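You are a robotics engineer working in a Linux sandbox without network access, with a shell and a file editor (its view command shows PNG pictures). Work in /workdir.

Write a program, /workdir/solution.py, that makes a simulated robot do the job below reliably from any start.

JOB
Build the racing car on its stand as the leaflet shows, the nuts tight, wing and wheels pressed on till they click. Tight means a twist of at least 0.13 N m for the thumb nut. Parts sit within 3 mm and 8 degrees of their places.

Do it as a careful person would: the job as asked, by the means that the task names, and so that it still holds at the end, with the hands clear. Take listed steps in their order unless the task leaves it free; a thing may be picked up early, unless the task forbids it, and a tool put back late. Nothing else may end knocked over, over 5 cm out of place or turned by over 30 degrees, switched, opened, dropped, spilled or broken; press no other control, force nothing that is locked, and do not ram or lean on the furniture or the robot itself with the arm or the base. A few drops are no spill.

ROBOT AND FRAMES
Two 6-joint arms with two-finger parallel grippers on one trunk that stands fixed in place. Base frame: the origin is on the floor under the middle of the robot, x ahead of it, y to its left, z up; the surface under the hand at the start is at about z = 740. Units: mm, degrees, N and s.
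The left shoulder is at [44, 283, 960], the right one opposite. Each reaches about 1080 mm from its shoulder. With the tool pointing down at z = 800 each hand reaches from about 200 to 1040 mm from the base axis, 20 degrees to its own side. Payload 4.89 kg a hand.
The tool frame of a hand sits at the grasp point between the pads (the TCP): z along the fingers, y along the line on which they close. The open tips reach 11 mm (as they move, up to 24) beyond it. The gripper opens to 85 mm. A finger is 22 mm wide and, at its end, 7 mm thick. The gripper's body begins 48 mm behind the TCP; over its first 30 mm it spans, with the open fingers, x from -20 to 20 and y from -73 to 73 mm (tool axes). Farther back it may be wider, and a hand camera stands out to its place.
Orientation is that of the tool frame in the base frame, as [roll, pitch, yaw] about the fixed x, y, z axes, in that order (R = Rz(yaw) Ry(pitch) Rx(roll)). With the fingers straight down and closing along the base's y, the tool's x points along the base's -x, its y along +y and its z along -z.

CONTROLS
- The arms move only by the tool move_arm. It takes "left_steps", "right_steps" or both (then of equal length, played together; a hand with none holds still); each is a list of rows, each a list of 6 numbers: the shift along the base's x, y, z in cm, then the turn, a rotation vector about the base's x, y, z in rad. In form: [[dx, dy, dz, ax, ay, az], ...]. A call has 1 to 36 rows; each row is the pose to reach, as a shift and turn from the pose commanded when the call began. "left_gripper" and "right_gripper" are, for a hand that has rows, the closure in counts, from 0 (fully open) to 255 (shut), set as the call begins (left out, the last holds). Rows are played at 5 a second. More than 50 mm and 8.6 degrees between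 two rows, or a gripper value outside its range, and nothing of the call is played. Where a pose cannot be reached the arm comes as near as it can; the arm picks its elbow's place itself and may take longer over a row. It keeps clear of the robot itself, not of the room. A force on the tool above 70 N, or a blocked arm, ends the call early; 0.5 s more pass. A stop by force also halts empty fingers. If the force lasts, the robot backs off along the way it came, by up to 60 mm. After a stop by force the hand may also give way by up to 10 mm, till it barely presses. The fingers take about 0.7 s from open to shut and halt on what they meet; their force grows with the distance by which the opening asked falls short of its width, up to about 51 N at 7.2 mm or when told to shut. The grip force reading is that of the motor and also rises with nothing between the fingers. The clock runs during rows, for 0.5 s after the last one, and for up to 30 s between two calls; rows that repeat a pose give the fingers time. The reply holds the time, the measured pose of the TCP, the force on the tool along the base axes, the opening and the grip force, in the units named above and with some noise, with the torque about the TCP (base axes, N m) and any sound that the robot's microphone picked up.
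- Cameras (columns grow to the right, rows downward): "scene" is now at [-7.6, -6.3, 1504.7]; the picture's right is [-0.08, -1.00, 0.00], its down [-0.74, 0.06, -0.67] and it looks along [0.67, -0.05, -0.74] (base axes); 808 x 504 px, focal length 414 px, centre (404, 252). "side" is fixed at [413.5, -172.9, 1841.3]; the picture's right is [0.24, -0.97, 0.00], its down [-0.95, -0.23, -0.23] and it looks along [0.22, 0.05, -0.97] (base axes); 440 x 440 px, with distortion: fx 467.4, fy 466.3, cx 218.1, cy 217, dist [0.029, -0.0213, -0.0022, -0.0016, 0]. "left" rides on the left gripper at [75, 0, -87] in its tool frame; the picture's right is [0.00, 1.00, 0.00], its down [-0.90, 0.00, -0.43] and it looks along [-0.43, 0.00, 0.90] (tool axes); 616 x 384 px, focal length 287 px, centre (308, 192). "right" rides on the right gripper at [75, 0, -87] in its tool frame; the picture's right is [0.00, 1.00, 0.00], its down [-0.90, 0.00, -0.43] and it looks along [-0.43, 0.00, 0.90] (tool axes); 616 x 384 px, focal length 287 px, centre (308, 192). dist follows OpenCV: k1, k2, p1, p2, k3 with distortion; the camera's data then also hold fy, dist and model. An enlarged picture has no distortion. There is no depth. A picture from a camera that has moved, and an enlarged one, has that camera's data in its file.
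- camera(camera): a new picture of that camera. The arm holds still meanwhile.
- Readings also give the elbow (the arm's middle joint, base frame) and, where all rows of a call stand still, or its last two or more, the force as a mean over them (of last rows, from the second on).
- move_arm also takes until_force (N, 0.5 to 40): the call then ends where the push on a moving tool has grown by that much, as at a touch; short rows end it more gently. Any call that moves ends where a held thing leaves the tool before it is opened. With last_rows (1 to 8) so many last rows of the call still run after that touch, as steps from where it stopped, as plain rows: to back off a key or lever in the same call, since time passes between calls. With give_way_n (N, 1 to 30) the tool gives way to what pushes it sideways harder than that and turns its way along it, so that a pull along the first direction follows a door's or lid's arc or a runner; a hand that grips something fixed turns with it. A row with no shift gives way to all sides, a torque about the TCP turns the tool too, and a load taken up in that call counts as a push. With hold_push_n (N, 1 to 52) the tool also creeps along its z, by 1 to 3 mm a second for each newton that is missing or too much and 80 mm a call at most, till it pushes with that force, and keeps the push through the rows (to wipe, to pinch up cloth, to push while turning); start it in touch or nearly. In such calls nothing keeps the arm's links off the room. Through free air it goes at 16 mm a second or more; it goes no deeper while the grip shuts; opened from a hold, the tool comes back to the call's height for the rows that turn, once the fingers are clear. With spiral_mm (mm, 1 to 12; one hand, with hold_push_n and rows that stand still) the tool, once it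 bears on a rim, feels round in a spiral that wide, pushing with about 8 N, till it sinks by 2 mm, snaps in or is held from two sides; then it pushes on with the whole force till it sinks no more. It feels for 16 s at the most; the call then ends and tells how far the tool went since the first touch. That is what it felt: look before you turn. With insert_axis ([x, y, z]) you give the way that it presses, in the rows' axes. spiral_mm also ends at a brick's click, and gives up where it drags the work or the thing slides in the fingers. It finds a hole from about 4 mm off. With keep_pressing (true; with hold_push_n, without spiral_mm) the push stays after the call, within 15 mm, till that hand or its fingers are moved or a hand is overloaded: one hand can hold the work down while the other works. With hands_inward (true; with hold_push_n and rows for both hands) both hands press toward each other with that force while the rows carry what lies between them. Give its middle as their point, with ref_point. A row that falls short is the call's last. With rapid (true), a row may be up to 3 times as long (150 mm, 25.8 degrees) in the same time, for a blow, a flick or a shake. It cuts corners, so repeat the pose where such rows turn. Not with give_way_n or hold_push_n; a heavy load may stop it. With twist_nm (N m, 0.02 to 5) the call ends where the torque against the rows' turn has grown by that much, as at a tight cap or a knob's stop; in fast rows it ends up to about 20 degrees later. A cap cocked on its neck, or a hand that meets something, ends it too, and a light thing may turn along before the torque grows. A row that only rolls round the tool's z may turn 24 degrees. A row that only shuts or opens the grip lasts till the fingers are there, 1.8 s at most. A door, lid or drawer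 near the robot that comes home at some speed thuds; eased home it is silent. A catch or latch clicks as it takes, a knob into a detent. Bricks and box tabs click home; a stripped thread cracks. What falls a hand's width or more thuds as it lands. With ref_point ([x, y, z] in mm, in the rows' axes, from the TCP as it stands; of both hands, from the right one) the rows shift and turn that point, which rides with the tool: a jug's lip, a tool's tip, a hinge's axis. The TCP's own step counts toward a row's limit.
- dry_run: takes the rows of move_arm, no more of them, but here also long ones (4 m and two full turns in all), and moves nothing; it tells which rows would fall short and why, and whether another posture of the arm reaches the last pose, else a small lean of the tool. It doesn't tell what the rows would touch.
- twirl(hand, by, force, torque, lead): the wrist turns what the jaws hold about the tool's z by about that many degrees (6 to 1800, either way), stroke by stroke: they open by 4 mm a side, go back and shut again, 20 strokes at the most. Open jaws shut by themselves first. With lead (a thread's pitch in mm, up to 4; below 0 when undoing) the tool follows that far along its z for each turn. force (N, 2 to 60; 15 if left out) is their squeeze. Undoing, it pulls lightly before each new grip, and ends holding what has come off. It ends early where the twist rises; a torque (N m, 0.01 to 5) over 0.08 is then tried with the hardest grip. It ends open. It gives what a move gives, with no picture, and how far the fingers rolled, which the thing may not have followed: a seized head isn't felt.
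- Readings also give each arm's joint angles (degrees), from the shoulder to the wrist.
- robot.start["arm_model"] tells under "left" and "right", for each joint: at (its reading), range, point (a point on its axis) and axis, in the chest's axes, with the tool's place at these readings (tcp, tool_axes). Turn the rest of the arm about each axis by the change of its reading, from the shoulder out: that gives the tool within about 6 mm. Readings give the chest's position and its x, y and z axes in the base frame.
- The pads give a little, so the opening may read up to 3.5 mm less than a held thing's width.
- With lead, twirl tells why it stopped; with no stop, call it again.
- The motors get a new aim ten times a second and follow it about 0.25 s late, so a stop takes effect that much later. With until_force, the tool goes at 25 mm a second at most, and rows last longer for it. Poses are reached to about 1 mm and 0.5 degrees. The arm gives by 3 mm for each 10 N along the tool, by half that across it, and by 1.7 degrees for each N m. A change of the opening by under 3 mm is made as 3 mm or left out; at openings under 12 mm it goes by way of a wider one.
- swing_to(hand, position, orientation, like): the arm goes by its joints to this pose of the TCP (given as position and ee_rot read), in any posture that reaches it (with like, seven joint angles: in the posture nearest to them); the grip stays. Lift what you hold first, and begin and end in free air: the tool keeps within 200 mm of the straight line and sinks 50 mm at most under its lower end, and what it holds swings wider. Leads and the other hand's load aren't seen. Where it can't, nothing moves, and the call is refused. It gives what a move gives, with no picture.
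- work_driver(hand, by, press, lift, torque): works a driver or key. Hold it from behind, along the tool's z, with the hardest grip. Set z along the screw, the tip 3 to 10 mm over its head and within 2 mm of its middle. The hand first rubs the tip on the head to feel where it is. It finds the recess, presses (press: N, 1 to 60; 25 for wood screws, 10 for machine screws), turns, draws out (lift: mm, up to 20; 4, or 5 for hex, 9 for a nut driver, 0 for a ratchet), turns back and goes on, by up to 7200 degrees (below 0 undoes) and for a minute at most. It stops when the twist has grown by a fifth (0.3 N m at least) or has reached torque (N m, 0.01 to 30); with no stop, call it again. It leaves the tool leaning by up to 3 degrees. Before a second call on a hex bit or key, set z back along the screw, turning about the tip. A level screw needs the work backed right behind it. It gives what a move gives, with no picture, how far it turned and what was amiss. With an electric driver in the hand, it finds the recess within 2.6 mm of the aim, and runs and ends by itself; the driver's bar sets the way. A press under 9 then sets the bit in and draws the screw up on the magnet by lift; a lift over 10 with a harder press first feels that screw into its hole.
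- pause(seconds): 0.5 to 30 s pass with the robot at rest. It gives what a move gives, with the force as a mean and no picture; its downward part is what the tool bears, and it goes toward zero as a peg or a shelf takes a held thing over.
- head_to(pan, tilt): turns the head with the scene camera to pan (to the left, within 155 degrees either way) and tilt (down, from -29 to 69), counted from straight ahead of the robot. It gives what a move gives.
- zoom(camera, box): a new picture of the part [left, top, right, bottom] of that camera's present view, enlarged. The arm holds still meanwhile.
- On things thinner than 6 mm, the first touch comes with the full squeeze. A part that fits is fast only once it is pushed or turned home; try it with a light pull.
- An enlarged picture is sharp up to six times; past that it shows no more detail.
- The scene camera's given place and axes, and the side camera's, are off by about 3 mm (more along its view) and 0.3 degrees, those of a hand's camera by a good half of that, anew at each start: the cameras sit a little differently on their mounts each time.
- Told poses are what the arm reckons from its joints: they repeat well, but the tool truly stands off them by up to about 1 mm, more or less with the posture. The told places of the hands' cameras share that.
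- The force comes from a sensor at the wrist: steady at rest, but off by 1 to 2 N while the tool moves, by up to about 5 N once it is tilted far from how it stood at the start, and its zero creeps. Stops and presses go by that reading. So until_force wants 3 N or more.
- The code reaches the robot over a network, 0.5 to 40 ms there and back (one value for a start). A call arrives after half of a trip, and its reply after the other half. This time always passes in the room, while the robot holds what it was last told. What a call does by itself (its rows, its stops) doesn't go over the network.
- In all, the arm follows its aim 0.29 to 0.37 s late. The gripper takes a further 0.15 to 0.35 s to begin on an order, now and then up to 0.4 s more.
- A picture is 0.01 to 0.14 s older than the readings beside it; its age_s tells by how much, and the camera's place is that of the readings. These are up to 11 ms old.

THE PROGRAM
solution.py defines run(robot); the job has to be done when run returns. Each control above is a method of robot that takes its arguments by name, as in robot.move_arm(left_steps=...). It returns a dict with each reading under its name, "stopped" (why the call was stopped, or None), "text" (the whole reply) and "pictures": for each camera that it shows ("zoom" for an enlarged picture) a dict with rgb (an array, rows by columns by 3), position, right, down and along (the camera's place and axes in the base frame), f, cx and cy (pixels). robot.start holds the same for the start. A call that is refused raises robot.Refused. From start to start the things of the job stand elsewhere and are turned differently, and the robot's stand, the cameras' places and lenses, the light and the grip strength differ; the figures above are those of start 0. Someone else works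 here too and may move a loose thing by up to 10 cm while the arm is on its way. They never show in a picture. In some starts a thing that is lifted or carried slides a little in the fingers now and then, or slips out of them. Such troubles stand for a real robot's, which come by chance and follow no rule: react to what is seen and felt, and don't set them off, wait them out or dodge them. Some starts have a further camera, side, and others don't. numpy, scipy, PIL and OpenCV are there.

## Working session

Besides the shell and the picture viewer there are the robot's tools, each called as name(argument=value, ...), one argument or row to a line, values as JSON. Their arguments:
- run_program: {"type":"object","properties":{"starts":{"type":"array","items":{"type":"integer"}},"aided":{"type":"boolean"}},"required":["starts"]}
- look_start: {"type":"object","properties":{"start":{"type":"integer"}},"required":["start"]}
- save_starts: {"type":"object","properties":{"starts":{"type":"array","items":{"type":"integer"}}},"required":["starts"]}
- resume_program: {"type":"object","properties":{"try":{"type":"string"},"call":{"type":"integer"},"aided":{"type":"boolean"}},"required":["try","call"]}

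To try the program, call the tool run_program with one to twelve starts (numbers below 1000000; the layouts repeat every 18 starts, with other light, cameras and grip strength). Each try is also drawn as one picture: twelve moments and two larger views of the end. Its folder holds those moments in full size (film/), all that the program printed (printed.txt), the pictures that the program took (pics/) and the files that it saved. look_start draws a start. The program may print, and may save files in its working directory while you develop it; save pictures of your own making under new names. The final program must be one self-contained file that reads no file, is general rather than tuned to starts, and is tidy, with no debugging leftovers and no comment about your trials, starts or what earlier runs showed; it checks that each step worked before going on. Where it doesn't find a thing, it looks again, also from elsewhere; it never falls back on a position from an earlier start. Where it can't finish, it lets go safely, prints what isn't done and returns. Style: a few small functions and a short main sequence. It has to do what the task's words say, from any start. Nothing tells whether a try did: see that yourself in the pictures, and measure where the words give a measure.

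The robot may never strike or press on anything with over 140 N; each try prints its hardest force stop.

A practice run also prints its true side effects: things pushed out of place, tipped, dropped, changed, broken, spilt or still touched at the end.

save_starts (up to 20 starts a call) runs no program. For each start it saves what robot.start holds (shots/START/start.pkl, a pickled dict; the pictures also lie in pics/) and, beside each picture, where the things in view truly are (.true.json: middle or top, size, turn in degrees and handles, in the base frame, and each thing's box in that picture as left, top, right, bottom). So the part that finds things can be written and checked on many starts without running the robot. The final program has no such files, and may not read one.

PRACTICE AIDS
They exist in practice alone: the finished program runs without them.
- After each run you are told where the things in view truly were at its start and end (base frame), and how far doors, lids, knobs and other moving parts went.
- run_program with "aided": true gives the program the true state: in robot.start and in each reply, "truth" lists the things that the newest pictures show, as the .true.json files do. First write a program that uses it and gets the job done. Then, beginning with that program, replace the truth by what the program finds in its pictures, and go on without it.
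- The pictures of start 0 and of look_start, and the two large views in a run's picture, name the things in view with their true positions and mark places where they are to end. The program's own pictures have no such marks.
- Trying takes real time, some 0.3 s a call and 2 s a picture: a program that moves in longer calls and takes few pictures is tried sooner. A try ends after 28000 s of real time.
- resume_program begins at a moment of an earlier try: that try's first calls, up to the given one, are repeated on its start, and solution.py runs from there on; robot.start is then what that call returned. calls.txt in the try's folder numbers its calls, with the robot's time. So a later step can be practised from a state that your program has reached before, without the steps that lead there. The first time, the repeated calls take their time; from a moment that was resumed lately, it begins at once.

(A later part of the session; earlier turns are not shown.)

```bash
cd /workdir && cat src/h_*.py; cat dev/wrap.py dev/build.py dev/replay.py
```

```text
# ---------------------------------------------------------------- taking and putting

def lies_as_known(bench, hand, thing):
    """Takes a last look before a grasp and corrects the thing's pose; False if it has moved or gone."""
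    kind = thing.kind
    view, = hand.look(around(thing.middle, kind.model.reach + 15))
    view = view.behind(bench.blockers(thing))
    if len(view.visible(kind.model, thing.pose)) < 0.4 * len(view.behind([]).visible(kind.model, thing.pose)):
        return True
    score, pose = verdict(view, kind.model, kind.colour, thing.pose)
    distance, angle = apart(pose, thing.pose)
    if score < 0.94 * kind.plain or distance > 3.5 or angle > 6:
        return False
    thing.pose = pose
    return True


def pick(bench, thing, grasp):
    """Takes a thing and draws it clear."""
    hand, planned = grasp.hand, thing.pose
    bench.handled.add(thing.kind)
    travel(bench, hand, grasp.way_out, grasp.width + 8)
    thing.sure = lies_as_known(bench, hand, thing)
    if not thing.sure:
        raise Trouble(f"the {thing.kind.name} is no longer where it was")
    motion = thing.pose @ inverse(planned)
    hand.way_out, hand.width = motion @ grasp.way_out, grasp.width
    hand.move(hand.way_out)
    blocked = hand.feel(motion @ grasp.tool, 6, 4)
    if not blocked:
        hand.grip(0)
    if blocked or not hand.holds():
        thing.sure = False
        hand.grip(grasp.width + 8)
        raise Trouble(f"the fingers missed the {thing.kind.name}")
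    bench.fixtures += thing.holder()
    bench.loose = [other for other in bench.loose if other is not thing]
    hand.load, hand.hold = thing, grasp.hold @ shift(*(inverse(motion @ grasp.tool) @ hand.pose)[:3, 3] * (1, 0, 1))
    hand.draw_back()


def let_go(bench, hand):
    """Opens the fingers a little and draws them back."""
    hand.load.pose, opening = hand.carried().pose, max(hand.opening, hand.width + 4)
    leave = way_out(hand, hand.aim, opening, bench.obstacles(hand))
    hand.load, hand.way_out = None, shift(z=55) @ hand.aim if leave is None else leave
    hand.grip(opening)
    hand.draw_back()


def put_down(bench, hand, goal):
    """Stands the hand's load on the table."""
    thing = hand.load
    travel(bench, hand, shift(z=30) @ goal @ hand.hold)
    sight_load(hand, hand.look(None))
    hand.way_out = hand.aim
    hand.move(shift(z=5) @ goal @ hand.hold)
    hand.feel(shift(z=-1.5) @ goal @ hand.hold, 3, 1)
    bench.leave(thing)
    let_go(bench, hand)
    thing.pose = goal


def plan_move(bench, thing):
    """A grasp that takes a thing to a free spot on the table, the right way up or nearer to that; or None."""
    kind = thing.kind
    rests = sorted((rest for rest, _ in kind.rests[bool(kind.holder):]), key=kind.tumbled)
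    better = [rest for rest in rests if kind.tumbled(rest) < kind.tumbled(thing.pose) - 30]
    ways = [way for rest in better for way in (rest, *kind.leaning(rest))]
    same = max(rests, key=lambda rest: max((rest @ twin)[2, :3] @ thing.pose[2, :3] for twin in kind.twins))
    goals = chain(free_spots(bench, kind, ways, 16) if ways else [], free_spots(bench, kind, [same], 32))
    return plan_grasp(bench, thing, goals, [hand for hand in bench.hands if not hand.load])


def set_aside(bench, thing):
    """Moves a thing to a free spot; returns False if it cannot be got at."""
    for hand in bench.hands:
        park(bench, hand)
    grasp = plan_move(bench, thing)
    if grasp:
        pick(bench, thing, grasp)
        put_down(bench, grasp.hand, grasp.goal)
    return bool(grasp)


def fetch(bench, kind, seat):
    """Takes a part in a grip with which it can go into its seat; returns the hand and the seat, turned to suit."""
    hands = [hand for hand in bench.hands if not hand.load and (kind is not wheel or hand.sign * seat[1, 3] > 0)]
    for _ in range(4):
        inspect(bench)
        if not any(thing.kind is kind for thing in bench.loose):
            search(bench, kind)
        things = sorted((thing for thing in bench.loose if thing.kind is kind),
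                        key=lambda thing: thing.middle[1] * hands[0].sign * -1)
        for thing in things:
            if grasp := plan_grasp(bench, thing, [bench.place(kind, seat)], hands, seated=True):
                pick(bench, thing, grasp)
                return grasp.hand, inverse(bench.car.pose) @ grasp.goal
        neighbours = [other for other in bench.loose if other not in things and not other.holder()
                      and collide(other.kind.model, other.pose, kind.model, things[0].pose, 45)]
        if not any(set_aside(bench, thing) for thing in (*things, *neighbours)):
            break
    raise Trouble(f"the {kind.name} cannot be got at")


def off_seat(bench, hand, seat):
    """How far the hand's load stands out of its seat, and its offset to the side."""
    kind = hand.load.kind
    offset = (inverse(bench.place(kind, seat)) @ hand.carried().pose)[:3, 3]
    return -offset @ kind.inward, offset - offset @ kind.inward * np.array(kind.inward)


def insert(bench, hand, seat):
    """Leads the hand's load into its seat. Where it meets the rim, it feels round the spot at which it got deepest."""
    kind = hand.load.kind
    way, across = bench.place(kind, seat)[:3, :3] @ kind.inward, np.linalg.svd([kind.inward])[2][1:].T
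    travel(bench, hand, outward(kind, bench.place(kind, seat), kind.travel + 12) @ hand.hold)
    hand.way_out = hand.aim
    centre, least, misses = np.zeros(3), kind.travel, 0
    for _ in range(30):
        sight_car(bench, hand, None, around(hand.carried().middle, kind.model.reach + 12))
        if bench.strapped() and bench.misplaced(25, 2.5):
            raise Trouble("the car stands askew")
        hand.idle_force = hand.force
        aside = centre + 0.35 * np.sqrt(misses) * across @ (np.cos(2.4 * misses), np.sin(2.4 * misses))
        hand.bring(outward(kind, bench.place(kind, seat), kind.travel + 2.5) @ shift(*aside))
        hand.feel(shift(*way * (off_seat(bench, hand, seat)[0] - kind.short + 0.3)) @ hand.aim, kind.push, 1)
        left, aside = off_seat(bench, hand, seat)
        if left < kind.short + 2:
            return
        centre, least, misses = (aside, left, 0) if left < least - 0.4 else (centre, least, misses + 1)
        hand.move(shift(*way * (left - kind.travel - 8)) @ hand.aim, 4)
    raise Trouble(f"the {kind.name} does not go in")


# ---------------------------------------------------------------- fastening

def screw_down(bench, hand, seat):
    """Turns the nut that the hand holds down its stud; returns whether it got tight."""
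    upright, rolled = shift(z=1.5) @ bench.car.pose @ seat @ hand.hold, 0
    for _ in range(9):
        reply = bench.robot.twirl(hand=hand.side, by=720, force=15, torque=0.22, lead=0.7)
        hand.read(reply)
        hand.aim, rolled = hand.pose, rolled + reply["fingers rolled"]
        if reply["stopped"] and "twist" not in reply["stopped"]:
            break
        if reply["stopped"] and rolled > 1400:
            return True
        play(bench.robot, {hand: [upright] * 2})
    return False


def brace(bench, helper, kind, seat):
    """Sets a hand's shut fingers against the car where they take up a push on this seat; returns the way they push.

    For the wing that is the front gearbox; for a wheel, the other end of its axle or the wheel on that.
    """
    side = helper.sign
    if kind is wing:
        way, spot = -UP, shift(-97, 0, 67.4) @ turn("x", -22 * side) @ DOWN @ shift(0, -7.5 * side, -tip(0))
    else:
        way, reach = -side * bench.car.pose[:3, 1], 80.7 if bench.occupied(shift(y=-2 * seat[1, 3]) @ seat) else 71.3
        spot = shift(seat[0, 3], side * reach, 56) @ turn("zx", (-90 * side, -15 * side))
        spot = spot @ DOWN @ shift(11, 0, 5 - tip(0))
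    near = shift(*-6 * way) @ bench.car.pose @ spot
    travel(bench, helper, shift(z=50) @ near, 0)
    helper.way_out = helper.aim
    if helper.feel(near, 5, 4):
        raise Trouble(f"the {helper.side} hand met something beside the car")
    helper.look()
    helper.idle_force = helper.force
    helper.feel(shift(*5.5 * way) @ near, 3, 1)
    return way


def push_with(bench, ways, force):
    """Moves both hands by as much as their arms give, so that each pushes along its way with this force alone."""
    paths = {}
    for hand, way in ways.items():
        lacking, along = force * way + hand.force - hand.idle_force, hand.aim[:3, 2]
        step = 0.15 * (lacking + along * (along @ lacking))
        paths[hand] = [shift(*step - way * max(step @ way - 2, 0)) @ hand.aim] * 3
    play(bench.robot, paths)


def press_home(bench, hand, seat):
    """Presses the hand's load on till it clicks, while the other hand pushes as hard to keep the car in its place."""
    kind, helper = hand.load.kind, bench.other(hand)
    ways = {hand: (bench.car.pose @ seat)[:3, :3] @ kind.inward, helper: brace(bench, helper, kind, seat)}
    helper.clicked, starts = False, {each: each.pose for each in ways}
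    for force in (4, 4, 5, *range(6, 58, 3)):
        push_with(bench, ways, force)
        strayed = any(apart(each.pose, starts[each])[0] > 9 for each in ways)
        if helper.clicked or strayed:
            break
    home = helper.clicked or not strayed and off_seat(bench, hand, seat)[0] < 2
    for share in (1, 0.5, *[0] * 8):
        push_with(bench, ways, share * force * (not strayed))
        if all(np.linalg.norm(each.force - each.idle_force) < 2.2 for each in ways):
            break
    helper.move(shift(*-5 * ways[helper]) @ helper.aim, 3)
    if not home:
        raise Trouble(f"the {kind.name} does not click home")


def sits(bench, kind, seat, hand=None):
    """Whether a part is seen in its seat, from where the hand is or else from the best viewpoint."""
    thing, first_look = Thing(kind, bench.car.pose @ seat), hand is not None
    if not first_look:
        hand, tool = viewpoint(bench, thing)
        travel(bench, hand, tool, WIDEST)
    view = sight_car(bench, hand, None, around(thing.middle, kind.model.reach + 15))[1]
    view = view.behind(shape for shape in bench.blockers() if shape[0] is not kind.model)
    score, pose = verdict(view, kind.model, kind.colour, bench.car.pose @ seat, (0.5, 0.5, 3, 3, 3, 2))
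    distance, angle = apart(pose, bench.car.pose @ seat)
    good = score > (0.4 if first_look else 0.3) and distance < 3 and angle < 6
    return good or first_look and sits(bench, kind, seat)


def fit(bench, kind, seat):
    """Does one step of the leaflet, as far as it is still to do, and checks it."""
    hand, tight = None, True
    if not bench.occupied(seat):
        if bench.strapped() and bench.misplaced(12, 1.6):
            straighten(bench)
        hand, seat = fetch(bench, kind, seat)
        insert(bench, hand, seat)
        if kind.snaps:
            press_home(bench, hand, seat)
        if kind is nut:
            tight = screw_down(bench, hand, seat)
        bench.fitted.append((kind, seat))
        let_go(bench, hand)
        bench.other(hand).draw_back()
    if not sits(bench, *bench.fitted[-1], hand):
        bench.fitted.pop()
        raise Trouble(f"the {kind.name} does not sit in its place")
    if not tight:
        raise Hopeless("the thumb nut does not get tight")


def straighten(bench):
    """Sets the car back by its strap's rib to where it stood, if the work has shifted it."""
    hand, hold = bench.hands[1], shift(-14, 24, 71 + tip(11.6)) @ DOWN
    for _ in range(5):
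        travel(bench, hand, shift(z=60) @ bench.car.pose @ hold, 22)
        sight_car(bench, hand, None)
        if not bench.misplaced(1.2, 1.2):
            return
        hand.way_out = hand.aim
        if not hand.feel(bench.car.pose @ hold, 5, 4):
            hand.grip(0)
            lift = shift(z=4 * bench.misplaced(np.inf, 1.2))
            hand.move(lift @ hand.aim, 1)
            hand.move(lift @ bench.stand @ hold, 1)
            hand.move(bench.stand @ hold, 1)
            bench.car.pose, hand.way_out = bench.stand, shift(z=60) @ hand.aim
            hand.grip(22)
        hand.draw_back()
    raise Trouble("the car does not sit straight on its stand")


def recover(bench):
    """After a mishap, brings both hands clear and empty."""
    for hand in bench.hands:
        if hand.load and not hand.holds():
            hand.load.pose = shift(*(hand.carried().middle - hand.load.middle)[:2]) @ hand.load.pose
            bench.leave(hand.load)
            hand.load = None
        elif hand.load:
            bench.tried.append((hand.load.kind, hand))
    for hand in sorted(bench.hands, key=lambda hand: hand.load is not None):
        hand.draw_back()
        if hand.load:
            kind = hand.load.kind
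            spots = free_spots(bench, kind, [rest for rest, _ in kind.rests[bool(kind.holder):]], 16)
            goals = (arrival(hand, kind, hand.hold, hand.width, spot, bench.obstacles(hand), False) for spot in spots)
            goal = next((goal for goal in goals if goal is not None), None)
            if goal is None:
                raise Trouble(f"there is no room to put the {kind.name} down")
            put_down(bench, hand, goal)


def persist(bench, job, *details):
    """Does a job, and after a mishap tidies up and begins it again."""
    for attempt in range(8):
        try:
            if attempt:
                recover(bench)
            return job(bench, *details)
        except (Trouble, bench.robot.Refused) as trouble:
            reason = str(trouble)
            print(f"Setback: {reason}.")
    raise Hopeless(reason)


def crowding(bench):
    """The loose things under the car's place or right beside it."""
    return [thing for thing in bench.loose
            if collide(thing.kind.model, thing.pose, CHASSIS, shift(z=-40) @ bench.stand, 20)]


def clear_stand(bench):
    """Finds all parts, and lifts the chassis off if some lie so far under it that no hand gets at them."""
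    inspect(bench)
    if bench.car.holder():
        complete = any(take_stock(bench, views) for views in chain([head_views(bench)], islice(sweep(bench), 4)))
        for hand in bench.hands:
            park(bench, hand)
        if complete and all(plan_move(bench, thing) for thing in crowding(bench)):
            return
        if not set_aside(bench, bench.car):
            raise Trouble("the chassis cannot be lifted")
    take_stock(bench, head_views(bench))
    while any(set_aside(bench, thing) for thing in crowding(bench)):
        inspect(bench)


def seat_chassis(bench):
    """Puts the chassis on its stand, unless it is there."""
    inspect(bench)
    if not bench.misplaced(5, 1.5):
        return
    grasp = plan_grasp(bench, bench.car, [bench.stand], bench.hands, seated=True)
    if not grasp:
        raise Trouble("the chassis cannot be got at")
    pick(bench, bench.car, grasp)
    insert(bench, grasp.hand, np.eye(4))
    let_go(bench, grasp.hand)
    sight_car(bench, grasp.hand, None)


def stand_back(bench):
    recover(bench)
    for hand in bench.hands:
        park(bench, hand)


def run(robot):
    bench, steps = Bench(robot), list(STEPS)
    try:
        persist(bench, find_car)
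        persist(bench, clear_stand)
        persist(bench, seat_chassis)
        while steps:
            persist(bench, fit, *steps[0])
            steps.pop(0)
        persist(bench, straighten)
        print("The car is built.")
    except Hopeless as reason:
        print(f"Stopped because {reason}. Not done: {', '.join(kind.name for kind, _ in steps) or 'centring the car'}.")
    with suppress(Hopeless):
        persist(bench, stand_back)


# ================================================================ practice-only logging
import pickle as _pk, time as _tm, traceback as _tb, os as _os, sys as _sys
np.set_printoptions(suppress=True, linewidth=200, precision=2)
_TN = {'finned controller': controller, 'small receiver': receiver, 'steering servo': servo, 'car motor': motor, 'car battery': battery, 'battery strap': strap,
       'thumb nut': nut, 'aerial tube': aerial, 'rear wing': wing, 'front bumper': bumper, 'racing wheel': wheel, 'car chassis': chassis}
class _Spy:
    def __init__(s, robot, replay=()):
        s.r, s.log, s.replay, s.t, s.truth, s.Refused = robot, [], list(replay), 0, None, robot.Refused
        s.start = s.replay.pop(0)[2] if s.replay else robot.start
        s.log.append(('start', {}, s._pack(s.start)))
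        if replay: s.start = s._unpack(s.start)
    def _pack(s, r):
        r = dict(r); r['pictures'] = {k: dict(p, rgb=p['rgb'] if isinstance(p['rgb'], bytes) else cv2.imencode('.png', p['rgb'], [16, 1])[1].tobytes()) for k, p in (r.get('pictures') or {}).items()}
        return r
    def _unpack(s, r):
        return dict(r, pictures={k: dict(p, rgb=cv2.imdecode(np.frombuffer(p['rgb'], np.uint8), 1)) for k, p in r['pictures'].items()})
    def __getattr__(s, name):
        def call(**a):
            if s.replay:
                n, a0, r = s.replay.pop(0)
                if n != name: raise SystemExit(f'replay diverged at call {len(s.log)}: {n} vs {name}')
                s.log.append((n, a0, r)); r = s._unpack(r)
            else:
                r = getattr(s.r, name)(**a); s.log.append((name, a, s._pack(r if name in ('camera', 'zoom') else dict(r, pictures={}))))
            s.t = r.get('t', s.t)
            if name in ('camera', 'zoom'): s.truth = r.get('truth')
            odd = [l for l in r['text'].split('\n') if l and not l.startswith(('left', 'right', 'chest', 'head', 't:'))] if name not in ('camera', 'zoom') else []
            odd = [l[:110] for l in odd if 'changed by as much' not in l and not l.startswith('strokes')]
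            if odd: _p('   !', name, odd)
            return r
        return call
_S = None
_out = None
def _p(*a): print(f'[{len(_S.log) - 1} {_S.t:.0f}s]', *a, flush=True, file=_out)
def _six(T): return np.r_[T[:3, 3], np.degrees(Rotation.from_matrix(T[:3, :3]).as_rotvec())]
def _xyh(T): return np.r_[T[:3, 3], heading(T)].round(1)
def _true(kind, point):
    c = [t for t in _S.truth or [] if _TN.get(t['name']) is kind]
    if not c: return ''
    t = min(c, key=lambda t: np.linalg.norm(t['centre'] - point)); return f"true-est {(t['centre'] - point).round(1)} yaw {t.get('yaw')} tilt {t.get('tilt')}"
def _hook(name, after=None, before=None):
    f = globals()[name]
    def g(*a, **k):
        t0 = _tm.process_time(); b = before(*a, **k) if before else None
        r = f(*a, **k)
        if after: after(r, b, _tm.process_time() - t0, *a, **k)
        return r
    globals()[name] = g
_last = {}
def _keep(n): return lambda r, *a, **k: _last.__setitem__(n, r)
_hook('verdict', _keep('verdict')); _hook('recognise', _keep('recognise')); _hook('measure', lambda r, b, t, views, model, *a: model is CHASSIS and _last.__setitem__('carshare', r[1]))
_lean = lambda T: round(np.degrees(np.arccos(min(1, -T[2, 2]))))
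_hook('find_car', lambda r, b, t, bench: _p('car', _xyh(bench.stand), 'leaflet y', (inverse(bench.stand) @ bench.fixtures[1][1])[1, 3].round(), [_six(inverse(CAMERA) @ h.mount) for h in bench.hands]))
_hook('spot', lambda r, b, t, bench, views, kind, rests: _p('spot', kind.name, [_xyh(x.pose).round().tolist() for x in bench.loose[b:]], f'{t:.1f}s'), lambda bench, *a: len(bench.loose))
_hook('confirm', lambda r, b, t, bench, hand, thing: _p('confirm', thing.kind.name, hand.side, thing in bench.loose, f"{_last['recognise'][0]:.2f}", _xyh(thing.pose), 'moved', np.round(apart(b, thing.pose), 1), _true(thing.kind, thing.middle)), lambda bench, hand, thing: thing.pose)
_hook('lies_as_known', lambda r, b, t, bench, hand, thing: _p('last look', thing.kind.name, r, f"{_last['verdict'][0]:.2f}", np.round(apart(b, _last['verdict'][1]), 1), _true(thing.kind, thing.middle)), lambda bench, hand, thing: _last.__setitem__('verdict', (-1, thing.pose)) or thing.pose)
_hook('plan_grasp', lambda r, b, t, bench, thing, goals, hands, seated=False: _p('plan', thing.kind.name, 'seat' if seated else 'aside', r and (r.hand.side, _lean(r.tool), _lean(r.goal @ r.hold), apply(r.hold, (0, 0, tip(r.width))).round(1), _xyh(r.goal).round()), f'{t:.1f}s'))
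_hook('pick', lambda r, b, t, bench, thing, grasp: _p('picked', thing.kind.name, grasp.hand.opening))
_hook('sight_load', lambda r, b, t, hand, views: _p('  hold', f'{r:.2f}', _six(inverse(shift(z=tip(hand.width) - 5)) @ inverse(hand.hold) @ b @ shift(z=tip(hand.width) - 5))), lambda hand, views: hand.hold)
_hook('sight_car', lambda r, b, t, bench, hand, *f: _p('  car', hand.side, _six(inverse(bench.stand) @ bench.car.pose), f"{_last.get('carshare', 0):.2f}"))
_hook('sits', lambda r, b, t, bench, kind, seat, hand=None: _p('SEAT', kind.name, r, len(_S.log) - b, f"{_last['verdict'][0]:.2f}", _six(inverse(bench.car.pose @ seat) @ _last['verdict'][1]).round(1), _true(kind, apply(bench.car.pose @ seat, kind.model.middle))), lambda *a: len(_S.log))
_hook('off_seat', lambda r, b, t, *a: _sys._getframe(2).f_code.co_name == 'insert' and r[0] < a[1].load.kind.travel + 1.6 and _p('  left', round(r[0], 2), r[1]))
_feel = Hand.feel
def _feel2(h, goal, force, step):
    r = _feel(h, goal, force, step)
    if _sys._getframe(1).f_code.co_name != 'insert' and (r or step < 2): _p('  feel', r, 'goal-pose', gap(h.pose, goal)[0], 'F', h.force)
    return r
Hand.feel = _feel2
_play = play
def play(robot, paths, *a, **k):
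    r = _play(robot, paths, *a, **k)
    if len(paths) > 1 and _sys._getframe(2).f_locals.get('force', 0) in (5, 15, 30, 45, 57) or 'snap' in r['text'] and len(paths) > 1: _p('  sq', *[f'{h.side[0]} {h.pose[:3, 3]} F{h.force - h.idle_force}' for h in paths])
    return r
_print = print
def print(*a, **k):
    if 'file' not in k and str(a[0]).startswith(('Setback', 'Stopped')):
        _p('TROUBLE', a[0], [f.name for f in _tb.extract_tb(_sys.exc_info()[2]) if f.name != 'g'][1:])
    _print(*a, **k)

def _names(): return {id(v): k for k, v in globals().items() if isinstance(v, (Model, Kind)) and not k.startswith('_')}
def _dump(b):
    n = _names(); cam = lambda c: (dict(c.first, rgb=np.zeros_like(c.first['rgb'])), c.gains)
    return dict(eye=b.eye, car=b.car.pose, stand=b.stand, fixtures=[(n[id(m)], p) for m, p in b.fixtures], loose=[(n[id(t.kind)], t.pose, t.sure) for t in b.loose],
                fitted=[(n[id(k)], s) for k, s in b.fitted], head=cam(b.head), hands=[(h.mount, h.aim, h.pose, h.opening, cam(h.camera)) for h in b.hands])
def _load(b, d):
    g = globals()
    b.eye, b.car, b.stand = d['eye'], Thing(chassis, d['car'], True), d['stand']
    b.fixtures = [(g[m], p) for m, p in d['fixtures']]; b.loose = [Thing(g[k], p, s) for k, p, s in d['loose']]; b.fitted = [(g[k], s) for k, s in d['fitted']]
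    b.head.first, b.head.gains = d['head']
    for h, (h.mount, h.aim, h.pose, h.opening, (h.camera.first, h.camera.gains)) in zip(b.hands, d['hands']): pass
_states = {}
def _save(r, b, t, bench, *a):
    _states[len(_S.log) - 1] = _dump(bench); _p('STATE', len(bench.fitted))
_hook('fit', _save); _hook('seat_chassis', _save)
_run = run
REPLAY = None
STATE = None
def run(robot):
    global _S, _out, find_car, clear_stand, seat_chassis, STEPS
    if not type(robot).__name__ == 'Off': _out = open('log.txt', 'w')
    _S = _Spy(robot, _pk.load(open(REPLAY[0], 'rb'))[:REPLAY[1] + 1] if REPLAY else ())
    if STATE:
        state = _pk.load(open(f'/workdir/runs/{STATE[0]}/states.pkl', 'rb'))[STATE[1]]
        if not REPLAY:
            whole = _pk.load(open(f'/workdir/runs/{STATE[0]}/log.pkl', 'rb'))
            _S.start = _S._unpack(whole[0][2]); _S.log = whole[:1] + [(n, a, dict(r, pictures={})) for n, a, r in whole[1:STATE[1] + 1]]
        else:
            _S.log += [(n, a, r) for n, a, r in _S.replay[:STATE[1]]]; _S.replay = _S.replay[STATE[1]:]
        _states[STATE[1]] = state
        find_car, clear_stand, seat_chassis, STEPS = lambda bench: _load(bench, state), lambda bench: None, lambda bench: None, STEPS[len(state['fitted']):]
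    t0 = _tm.time()
    try: _run(_S)
    except BaseException: _p(_tb.format_exc()); print(_tb.format_exc()[-300:])
    finally:
        _p('END real', round(_tm.time() - t0), 'cpu', round(_tm.process_time()))
        if not type(robot).__name__ == 'Off': _pk.dump(_S.log, open('log.pkl', 'wb')); _pk.dump(_states, open('states.pkl', 'wb'))
"""build.py [final | RUN CALL | -] [extra files]: concatenates src/*.py into solution.py (practice build unless 'final')"""
import sys, glob
args = sys.argv[1:] or ['-']
text = ''.join(open(f).read() for f in sorted(glob.glob('/workdir/src/?_*.py')))
if args[0] != 'final':
    wrap = open('/workdir/dev/wrap.py').read()
    if args[0] != '-':
        wrap = wrap.replace('STATE = None', f'STATE = ({args[0]!r}, {int(args[1])})'); args = args[1:]
    text += wrap + ''.join(open(f).read() for f in args[1:])
open('/workdir/solution.py', 'w').write(text); compile(text, 's', 'exec'); print('built', sys.argv[1:])
"""replay.py RUN [NCALLS]: runs the present sources on the recorded replies; import and use go(run, n) for the state"""
from lib import *
import lib, glob
exec(compile(open('/workdir/dev/wrap.py').read(),'wrap.py','exec'),vars(lib))
class Off:
    offline=True; Refused=KeyError
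    def __getattr__(s,n): raise SystemExit('end of the record')
_B=lib.Bench.__init__
def _init(s,r): _B(s,r); lib.BENCH=s
lib.Bench.__init__=_init
def go(run,n=10**6,state=None):
    lib.STATE=state and (run,state); lib.REPLAY=(glob.glob(f'/workdir/runs/{run}*/log.pkl')[0],n); lib.run(Off()); return lib.BENCH
if __name__=='__main__': go(sys.argv[1],int(sys.argv[2]) if sys.argv[2:] else 10**6)
VERD=[]
_v=lib.verdict
def _vv(view,model,colour,pose,*a):
    r=_v(view,model,colour,pose,*a); VERD.append((len(lib._S.log)-1,view,model,colour,r[1],r[0])); return r
lib.verdict=_vv
def tile(v,model,pose,text='',size=300,cl=True):
    p=v.cut(apply(pose,model.middle),model.reach+12,(model.reach+12)*2/size); p.blockers=v.blockers
    a=overlay(p,[(model,pose)]); cv2.putText(a,text,(2,12),0,.45,(0,255,255),1); c=classes(p); hd=p.hidden(apply(pose,model.middle)[2]-2); c[hd]=c[hd]//2+60
    a=cv2.resize(a,(size,size)); c=cv2.resize(c,(size,size))
    return np.hstack([a,c]) if cl else a
def best_at(n): return max((x for x in VERD if x[0]==n),key=lambda x:x[-1])
def quiet(): lib._out=open('/dev/null','w')
```

```bash
cd /workdir/runs/025_start18 && grep -v 'spot\|  car\|  hold\|last look.*True\|  sq\|STATE' log.txt | cut -c1-210 | head -150
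```

```text
[32 46s] car [717.  -89.4 740.8  -0.3] leaflet y 1.0 [array([ 0.01,  0.28, -1.54, -0.04, -0.14,  0.04]), array([ 2.04,  2.47,  0.45,  0.04, -0.04,  0.09])]
[40 74s] confirm aerial right True 0.44 [ 644.7 -339.9  748.     1. ] moved [1.7 0.2] true-est [-0.7 -0.1  0. ] yaw -109.0 tilt 0
[43 78s] confirm servo right True 0.71 [ 856.4 -389.   740.    87.5] moved [2.6 0.8] true-est [-1.3  1.   0.3] yaw -2.0 tilt 0
[46 81s] confirm wing right True 0.73 [ 769.9 -327.3  740.    -1. ] moved [2.1 0.2] true-est [ 0.1  0.5 -0.1] yaw -91.0 tilt 0
[49 84s] confirm bumper right True 0.83 [ 683.8 -236.4  740.   169. ] moved [1.5 0.4] true-est [-0.8  0.4 -0.2] yaw -101.0 tilt 0
[52 87s] confirm receiver right True 0.69 [ 563.  -219.8  740.   102.7] moved [1.1 0.3] true-est [-1.  -0.2 -0.2] yaw 13.0 tilt 0
[55 90s] confirm motor right True 0.77 [ 815.5 -192.   740.1   68.6] moved [1.1 0.2] true-est [-0.5  0.  -0.1] yaw -21.0 tilt 0
[58 93s] confirm thumb nut right True 0.65 [ 760.1 -159.5  740.    -0.3] moved [1.  0.3] true-est [-1.1  0.5 -0.5] yaw 83.0 tilt 0
[61 98s] confirm controller right True 0.68 [511.9 -32.4 740.  130.9] moved [0.7 0.4] true-est [-0.9  0.4 -0.4] yaw -139.0 tilt 0
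[65 106s] confirm wheel left True 0.63 [534.1  61.  776.   19.9] moved [1.3 0.7] true-est [-0.1  0.   0. ] yaw -160.0 tilt 90
[68 109s] confirm battery left True 0.73 [737.2  77.3 740.   46.2] moved [1.1 0.1] true-est [-0.2  0.7  0. ] yaw -44.0 tilt 0
[71 112s] confirm wheel left True 0.62 [612.9  89.3 776.   19.7] moved [1.6 0.5] true-est [0.1 0.7 0. ] yaw -160.0 tilt 90
[74 115s] confirm wheel left True 0.61 [ 510.7  125.6  776.  -160.1] moved [  1.4 179.6] true-est [ 0.3 -0.6 -0. ] yaw 20.0 tilt 90
[77 118s] confirm wheel left True 0.61 [ 590.1  153.9  776.  -160. ] moved [  1.3 179.4] true-est [-0.1  0.1 -0. ] yaw 20.0 tilt 90
[80 121s] confirm strap left True 0.54 [582.  250.1 740.  168. ] moved [1.7 0.4] true-est [-0.   0.9 -0.3] yaw -102.0 tilt 0
[98 156s] plan chassis aside ('right', 0, 0, array([-12. ,  -3.5,  44.5]), array([ 477., -209.,  700.,   90.])) 0.5s
[105 170s] picked chassis 20.0
[110 179s]   feel True goal-pose [-0.04  0.52 -2.57] F [ 0.2 -0.2 -2.3]
[120 190s] confirm chassis right False 0.62 [ 476.6 -209.1  700.    89.8] moved [0.5 0.2] true-est [ 0.4 -0.4  1. ] yaw 0.0 tilt 0
[122 193s] plan motor aside ('right', 0, 0, array([0., 0., 4.]), array([437.,  -9., 740., -45.])) 0.7s
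[129 208s] picked motor 25.6
[134 216s]   feel True goal-pose [-0.46  0.63 -1.47] F [ 0.1 -0.5  0.7]
[139 223s] confirm motor right True 0.72 [436.6 -10.2 740.  134.9] moved [  1.  179.9] true-est [-0.6  0.2 -0. ] yaw 45.0 tilt 0
[141 227s] plan thumb nut aside ('right', 0, 0, array([0. , 0. , 3.5]), array([617.,  11., 740.,  30.])) 0.5s
[148 241s] picked thumb nut 18.4
[153 250s]   feel False goal-pose [-0.15  0.76 -0.25] F [0.4 0.7 0.8]
[158 257s] confirm thumb nut right False 0.45 [617.   10.6 740.   30. ] moved [0. 0.] true-est [-2.  -1.6 -0.5] yaw -168.0 tilt 0
[158 257s] plan chassis seat ('right', 0, 0, array([-12. ,  -3.5,  44.5]), array([717., -89., 741.,  -0.])) 0.0s
[165 270s] picked chassis 20.0
[174 282s]   left 3.39 [0.53 0.03 0.  ]
[180 288s]   left 0.42 [0.12 0.08 0.  ]
[184 293s] plan controller seat ('right', 0, 0, array([0., 0., 7.]), array([ 745., -115.,  784.,  180.])) 0.3s
[191 306s] picked controller 26.0
[200 319s]   left -0.04 [-0.72 -0.22  0.  ]
[205 324s] SEAT controller True 3 0.69 [-0.8 -0.8  0.1 -0.3  1.8 -0.4] true-est [-0.3  0.7 -0.8] yaw -90.0 tilt 0
[205 324s] plan receiver seat ('right', 0, 0, array([0., 0., 9.]), array([ 705., -114.,  784.,   -0.])) 0.2s
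[212 338s] picked receiver 22.0
[221 352s]   left -0.29 [-0.3   0.18  0.  ]
[226 356s] SEAT receiver True 3 0.70 [-1.6  0.3  1.9  0.1  1.2  0.1] true-est [-1.1  0.8 -0.5] yaw -90.0 tilt 0
[226 356s] plan servo seat ('right', 0, 0, array([ 0.,  0., 10.]), array([ 661., -114.,  784.,   -0.])) 0.3s
[233 370s] picked servo 16.0
[242 383s]   left 5.69 [-0.86 -0.23  0.  ]
[251 393s]   left -0.31 [ 0.06 -0.65  0.  ]
[256 398s] SEAT servo True 3 0.69 [-1.3 -0.1  1.4  0.1  0.4 -0.7] true-est [-0.6  0.4 -0.8] yaw -91.0 tilt 0
[256 398s] plan motor seat ('right', 0, 0, array([ 0. ,  0. , 15.5]), array([787., -90., 785.,  -0.])) 0.2s
[263 411s] picked motor 44.0
[272 424s]   left 0.5 [ 0.17 -0.46  0.  ]
[277 429s] SEAT motor True 3 0.73 [-0.1 -0.3 -0.4 -0.2  0.5 -0.8] true-est [-0.7  0.3 -0.8] yaw 89.0 tilt 1
[277 429s] plan battery seat ('right', 0, 0, array([0., 0., 9.]), array([703., -66., 784.,  -0.])) 0.5s
[284 442s] picked battery 34.0
[293 455s]   left -0.18 [0.06 0.54 0.  ]
[298 459s] SEAT battery True 3 0.76 [-0.2  0.6  0.7  0.   0.6  0. ] true-est [ 0.5  0.2 -1.5] yaw -90.0 tilt 0
[298 459s] plan strap seat ('left', 0, 0, array([0. , 0. , 5.5]), array([702., -66., 806.,  -0.])) 0.5s
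[306 477s] picked strap 12.0
[314 489s]   left -0.04 [0.42 0.41 0.  ]
[319 494s] SEAT strap True 3 0.72 [ 0.4  0.9  0.2  0.8 -0.3 -0.1] true-est [ 0.3  1.4 -0.8] yaw -90.0 tilt 0
[327 504s] confirm thumb nut left True 0.77 [616.5   8.9 752.9   1. ] moved [ 12.9 180. ] true-est [-1.5  0.1 -0.5] yaw -168.0 tilt 0
[359 566s] TROUBLE Setback: the thumb nut cannot be found. ['fit', 'fetch', 'search']
[359 566s] plan thumb nut seat None 0.4s
[362 569s] plan thumb nut aside ('left', 0, 0, array([-0. ,  0. , 10.5]), array([537., -89., 753., -30.])) 5.0s
[369 588s] picked thumb nut 18.0
[374 596s]   feel True goal-pose [-0.33  0.14 -1.44] F [ 0.2 -0.1  0.8]
[380 609s] confirm thumb nut right True 0.70 [537.8 -88.2 752.9   0.9] moved [ 1.3 30.9] true-est [-1.8  0.2 -0.5] yaw -139.0 tilt 0
[380 609s] plan thumb nut seat None 0.4s
[383 613s] plan thumb nut aside ('right', 0, 0, array([-0. ,  0. , 10.5]), array([ 557., -149.,  753., -165.])) 4.7s
[390 631s] picked thumb nut 18.4
[395 638s]   feel True goal-pose [-0.89 -0.23 -1.46] F [ 0.5 -0.6  0.7]
[400 645s] confirm thumb nut right False 0.00 [ 557.  -149.4  752.9 -165. ] moved [0. 0.] true-est [-2.  -0.6 -0.4] yaw -140.0 tilt 0
[408 653s] confirm thumb nut right True 0.72 [ 557.  -149.7  752.9    1.2] moved [ 12.9 180. ] true-est [-2.  -0.3 -0.5] yaw -140.0 tilt 0
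[439 711s] TROUBLE Setback: the thumb nut cannot be found. ['fit', 'fetch', 'search']
[439 711s] plan thumb nut seat None 0.4s
[442 714s] plan thumb nut aside ('right', 0, 0, array([-0. ,  0. , 10.5]), array([ 537.,  -89.,  753., -165.])) 4.6s
[449 732s] picked thumb nut 18.4
[454 739s]   feel False goal-pose [-0.45 -0.81 -1.6 ] F [-0.1 -0.6  2.3]
[459 746s] confirm thumb nut right False 0.00 [ 537.   -89.4  752.9 -165. ] moved [0. 0.] true-est [-2.   0.4 -0.4] yaw -141.0 tilt 0
[467 755s] confirm thumb nut right True 0.73 [536.8 -89.4 752.9   1.5] moved [ 12.9 180. ] true-est [-1.8  0.4 -0.5] yaw -141.0 tilt 0
[498 813s] TROUBLE Setback: the thumb nut cannot be found. ['fit', 'fetch', 'search']
[498 813s] plan thumb nut seat None 0.5s
[501 816s] plan thumb nut aside ('right', 0, 0, array([-0. ,  0. , 10.5]), array([ 557., -149.,  753., -165.])) 5.0s
[508 834s] picked thumb nut 18.4
[513 841s]   feel True goal-pose [-0.32 -0.43 -1.66] F [1.1 0.5 0.4]
[518 848s] confirm thumb nut right False 0.00 [ 557.  -149.4  752.9 -165. ] moved [0. 0.] true-est [-2.  -0.6 -0.4] yaw -142.0 tilt 0
[526 857s] confirm thumb nut right True 0.73 [ 557.2 -149.6  752.9    2. ] moved [ 12.9 180. ] true-est [-2.2 -0.4 -0.5] yaw -142.0 tilt 0
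[557 915s] TROUBLE Setback: the thumb nut cannot be found. ['fit', 'fetch', 'search']
[557 915s] plan thumb nut seat None 0.5s
[560 918s] plan thumb nut aside ('right', 0, 0, array([-0. ,  0. , 10.5]), array([ 537.,  -89.,  753., -165.])) 6.4s
[567 938s] picked thumb nut 18.4
[572 945s]   feel True goal-pose [-0.68 -0.38 -1.85] F [1.1 0.2 0.7]
[577 951s] confirm thumb nut right False 0.00 [ 537.   -89.4  752.9 -165. ] moved [0. 0.] true-est [-2.  -0.6 -0.4] yaw -146.0 tilt 0
[585 960s] confirm thumb nut right True 0.74 [537.3 -89.3 752.9   1.3] moved [ 13. 180.] true-est [-2.3 -0.7 -0.5] yaw -146.0 tilt 0
[616 1018s] TROUBLE Setback: the thumb nut cannot be found. ['fit', 'fetch', 'search']
[616 1018s] plan thumb nut seat None 0.4s
[619 1022s] plan thumb nut aside ('right', 0, 0, array([-0. ,  0. , 10.5]), array([ 557., -149.,  753., -165.])) 6.0s
[626 1041s] picked thumb nut 18.0
[631 1048s]   feel True goal-pose [ 0.54 -0.2  -1.77] F [ 0.9 -0.3  1.1]
[636 1055s] confirm thumb nut right False 0.00 [ 557.  -149.4  752.9 -165. ] moved [0. 0.] true-est [-3.   0.4 -0.4] yaw -149.0 tilt 0
[644 1063s] confirm thumb nut right True 0.74 [ 556.  -149.4  752.9    0.6] moved [ 12.9 180. ] true-est [-2.   0.4 -0.5] yaw -149.0 tilt 0
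[675 1121s] TROUBLE Setback: the thumb nut cannot be found. ['fit', 'fetch', 'search']
[675 1121s] plan thumb nut seat None 0.4s
[678 1125s] plan thumb nut aside ('right', 0, 0, array([-0. ,  0. , 10.5]), array([ 537.,  -89.,  753., -165.])) 5.5s
[685 1144s] picked thumb nut 18.0
[690 1150s]   feel True goal-pose [ 0.04 -0.39 -1.61] F [ 1.5 -0.2  0.8]
[695 1157s] confirm thumb nut right False 0.00 [ 537.   -89.4  752.9 -165. ] moved [0. 0.] true-est [-3.  -0.6 -0.4] yaw -150.0 tilt 0
[703 1166s] confirm thumb nut right True 0.72 [536.1 -89.6 752.9  -0.5] moved [ 12.9 180. ] true-est [-2.1 -0.4 -0.5] yaw -150.0 tilt 0
[734 1224s] TROUBLE Setback: the thumb nut cannot be found. ['fit', 'fetch', 'search']
[734 1224s] plan thumb nut seat None 0.4s
[737 1228s] plan thumb nut aside ('right', 0, 0, array([-0. ,  0. , 10.5]), array([ 557., -149.,  753., -165.])) 5.2s
[744 1246s] picked thumb nut 18.0
[749 1253s]   feel True goal-pose [ 0.16 -0.39 -1.38] F [1.6 0.  0.6]
[754 1260s] confirm thumb nut right False 0.00 [ 557.  -149.4  752.9 -165. ] moved [0. 0.] true-est [-3.  -0.6 -0.4] yaw -149.0 tilt 0
[762 1268s] confirm thumb nut right True 0.73 [ 556.3 -149.6  752.9   -0.1] moved [ 13. 180.] true-est [-2.3 -0.4 -0.5] yaw -149.0 tilt 0
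[793 1327s] TROUBLE Setback: the thumb nut cannot be found. ['fit', 'fetch', 'search']
[793 1327s] TROUBLE Stopped because the thumb nut cannot be found. Not done: thumb nut, thumb nut, aerial, wing, bumper, wheel, wheel, wheel, wheel. ['persist']
[794 1330s] END real 1181 cpu 105
```

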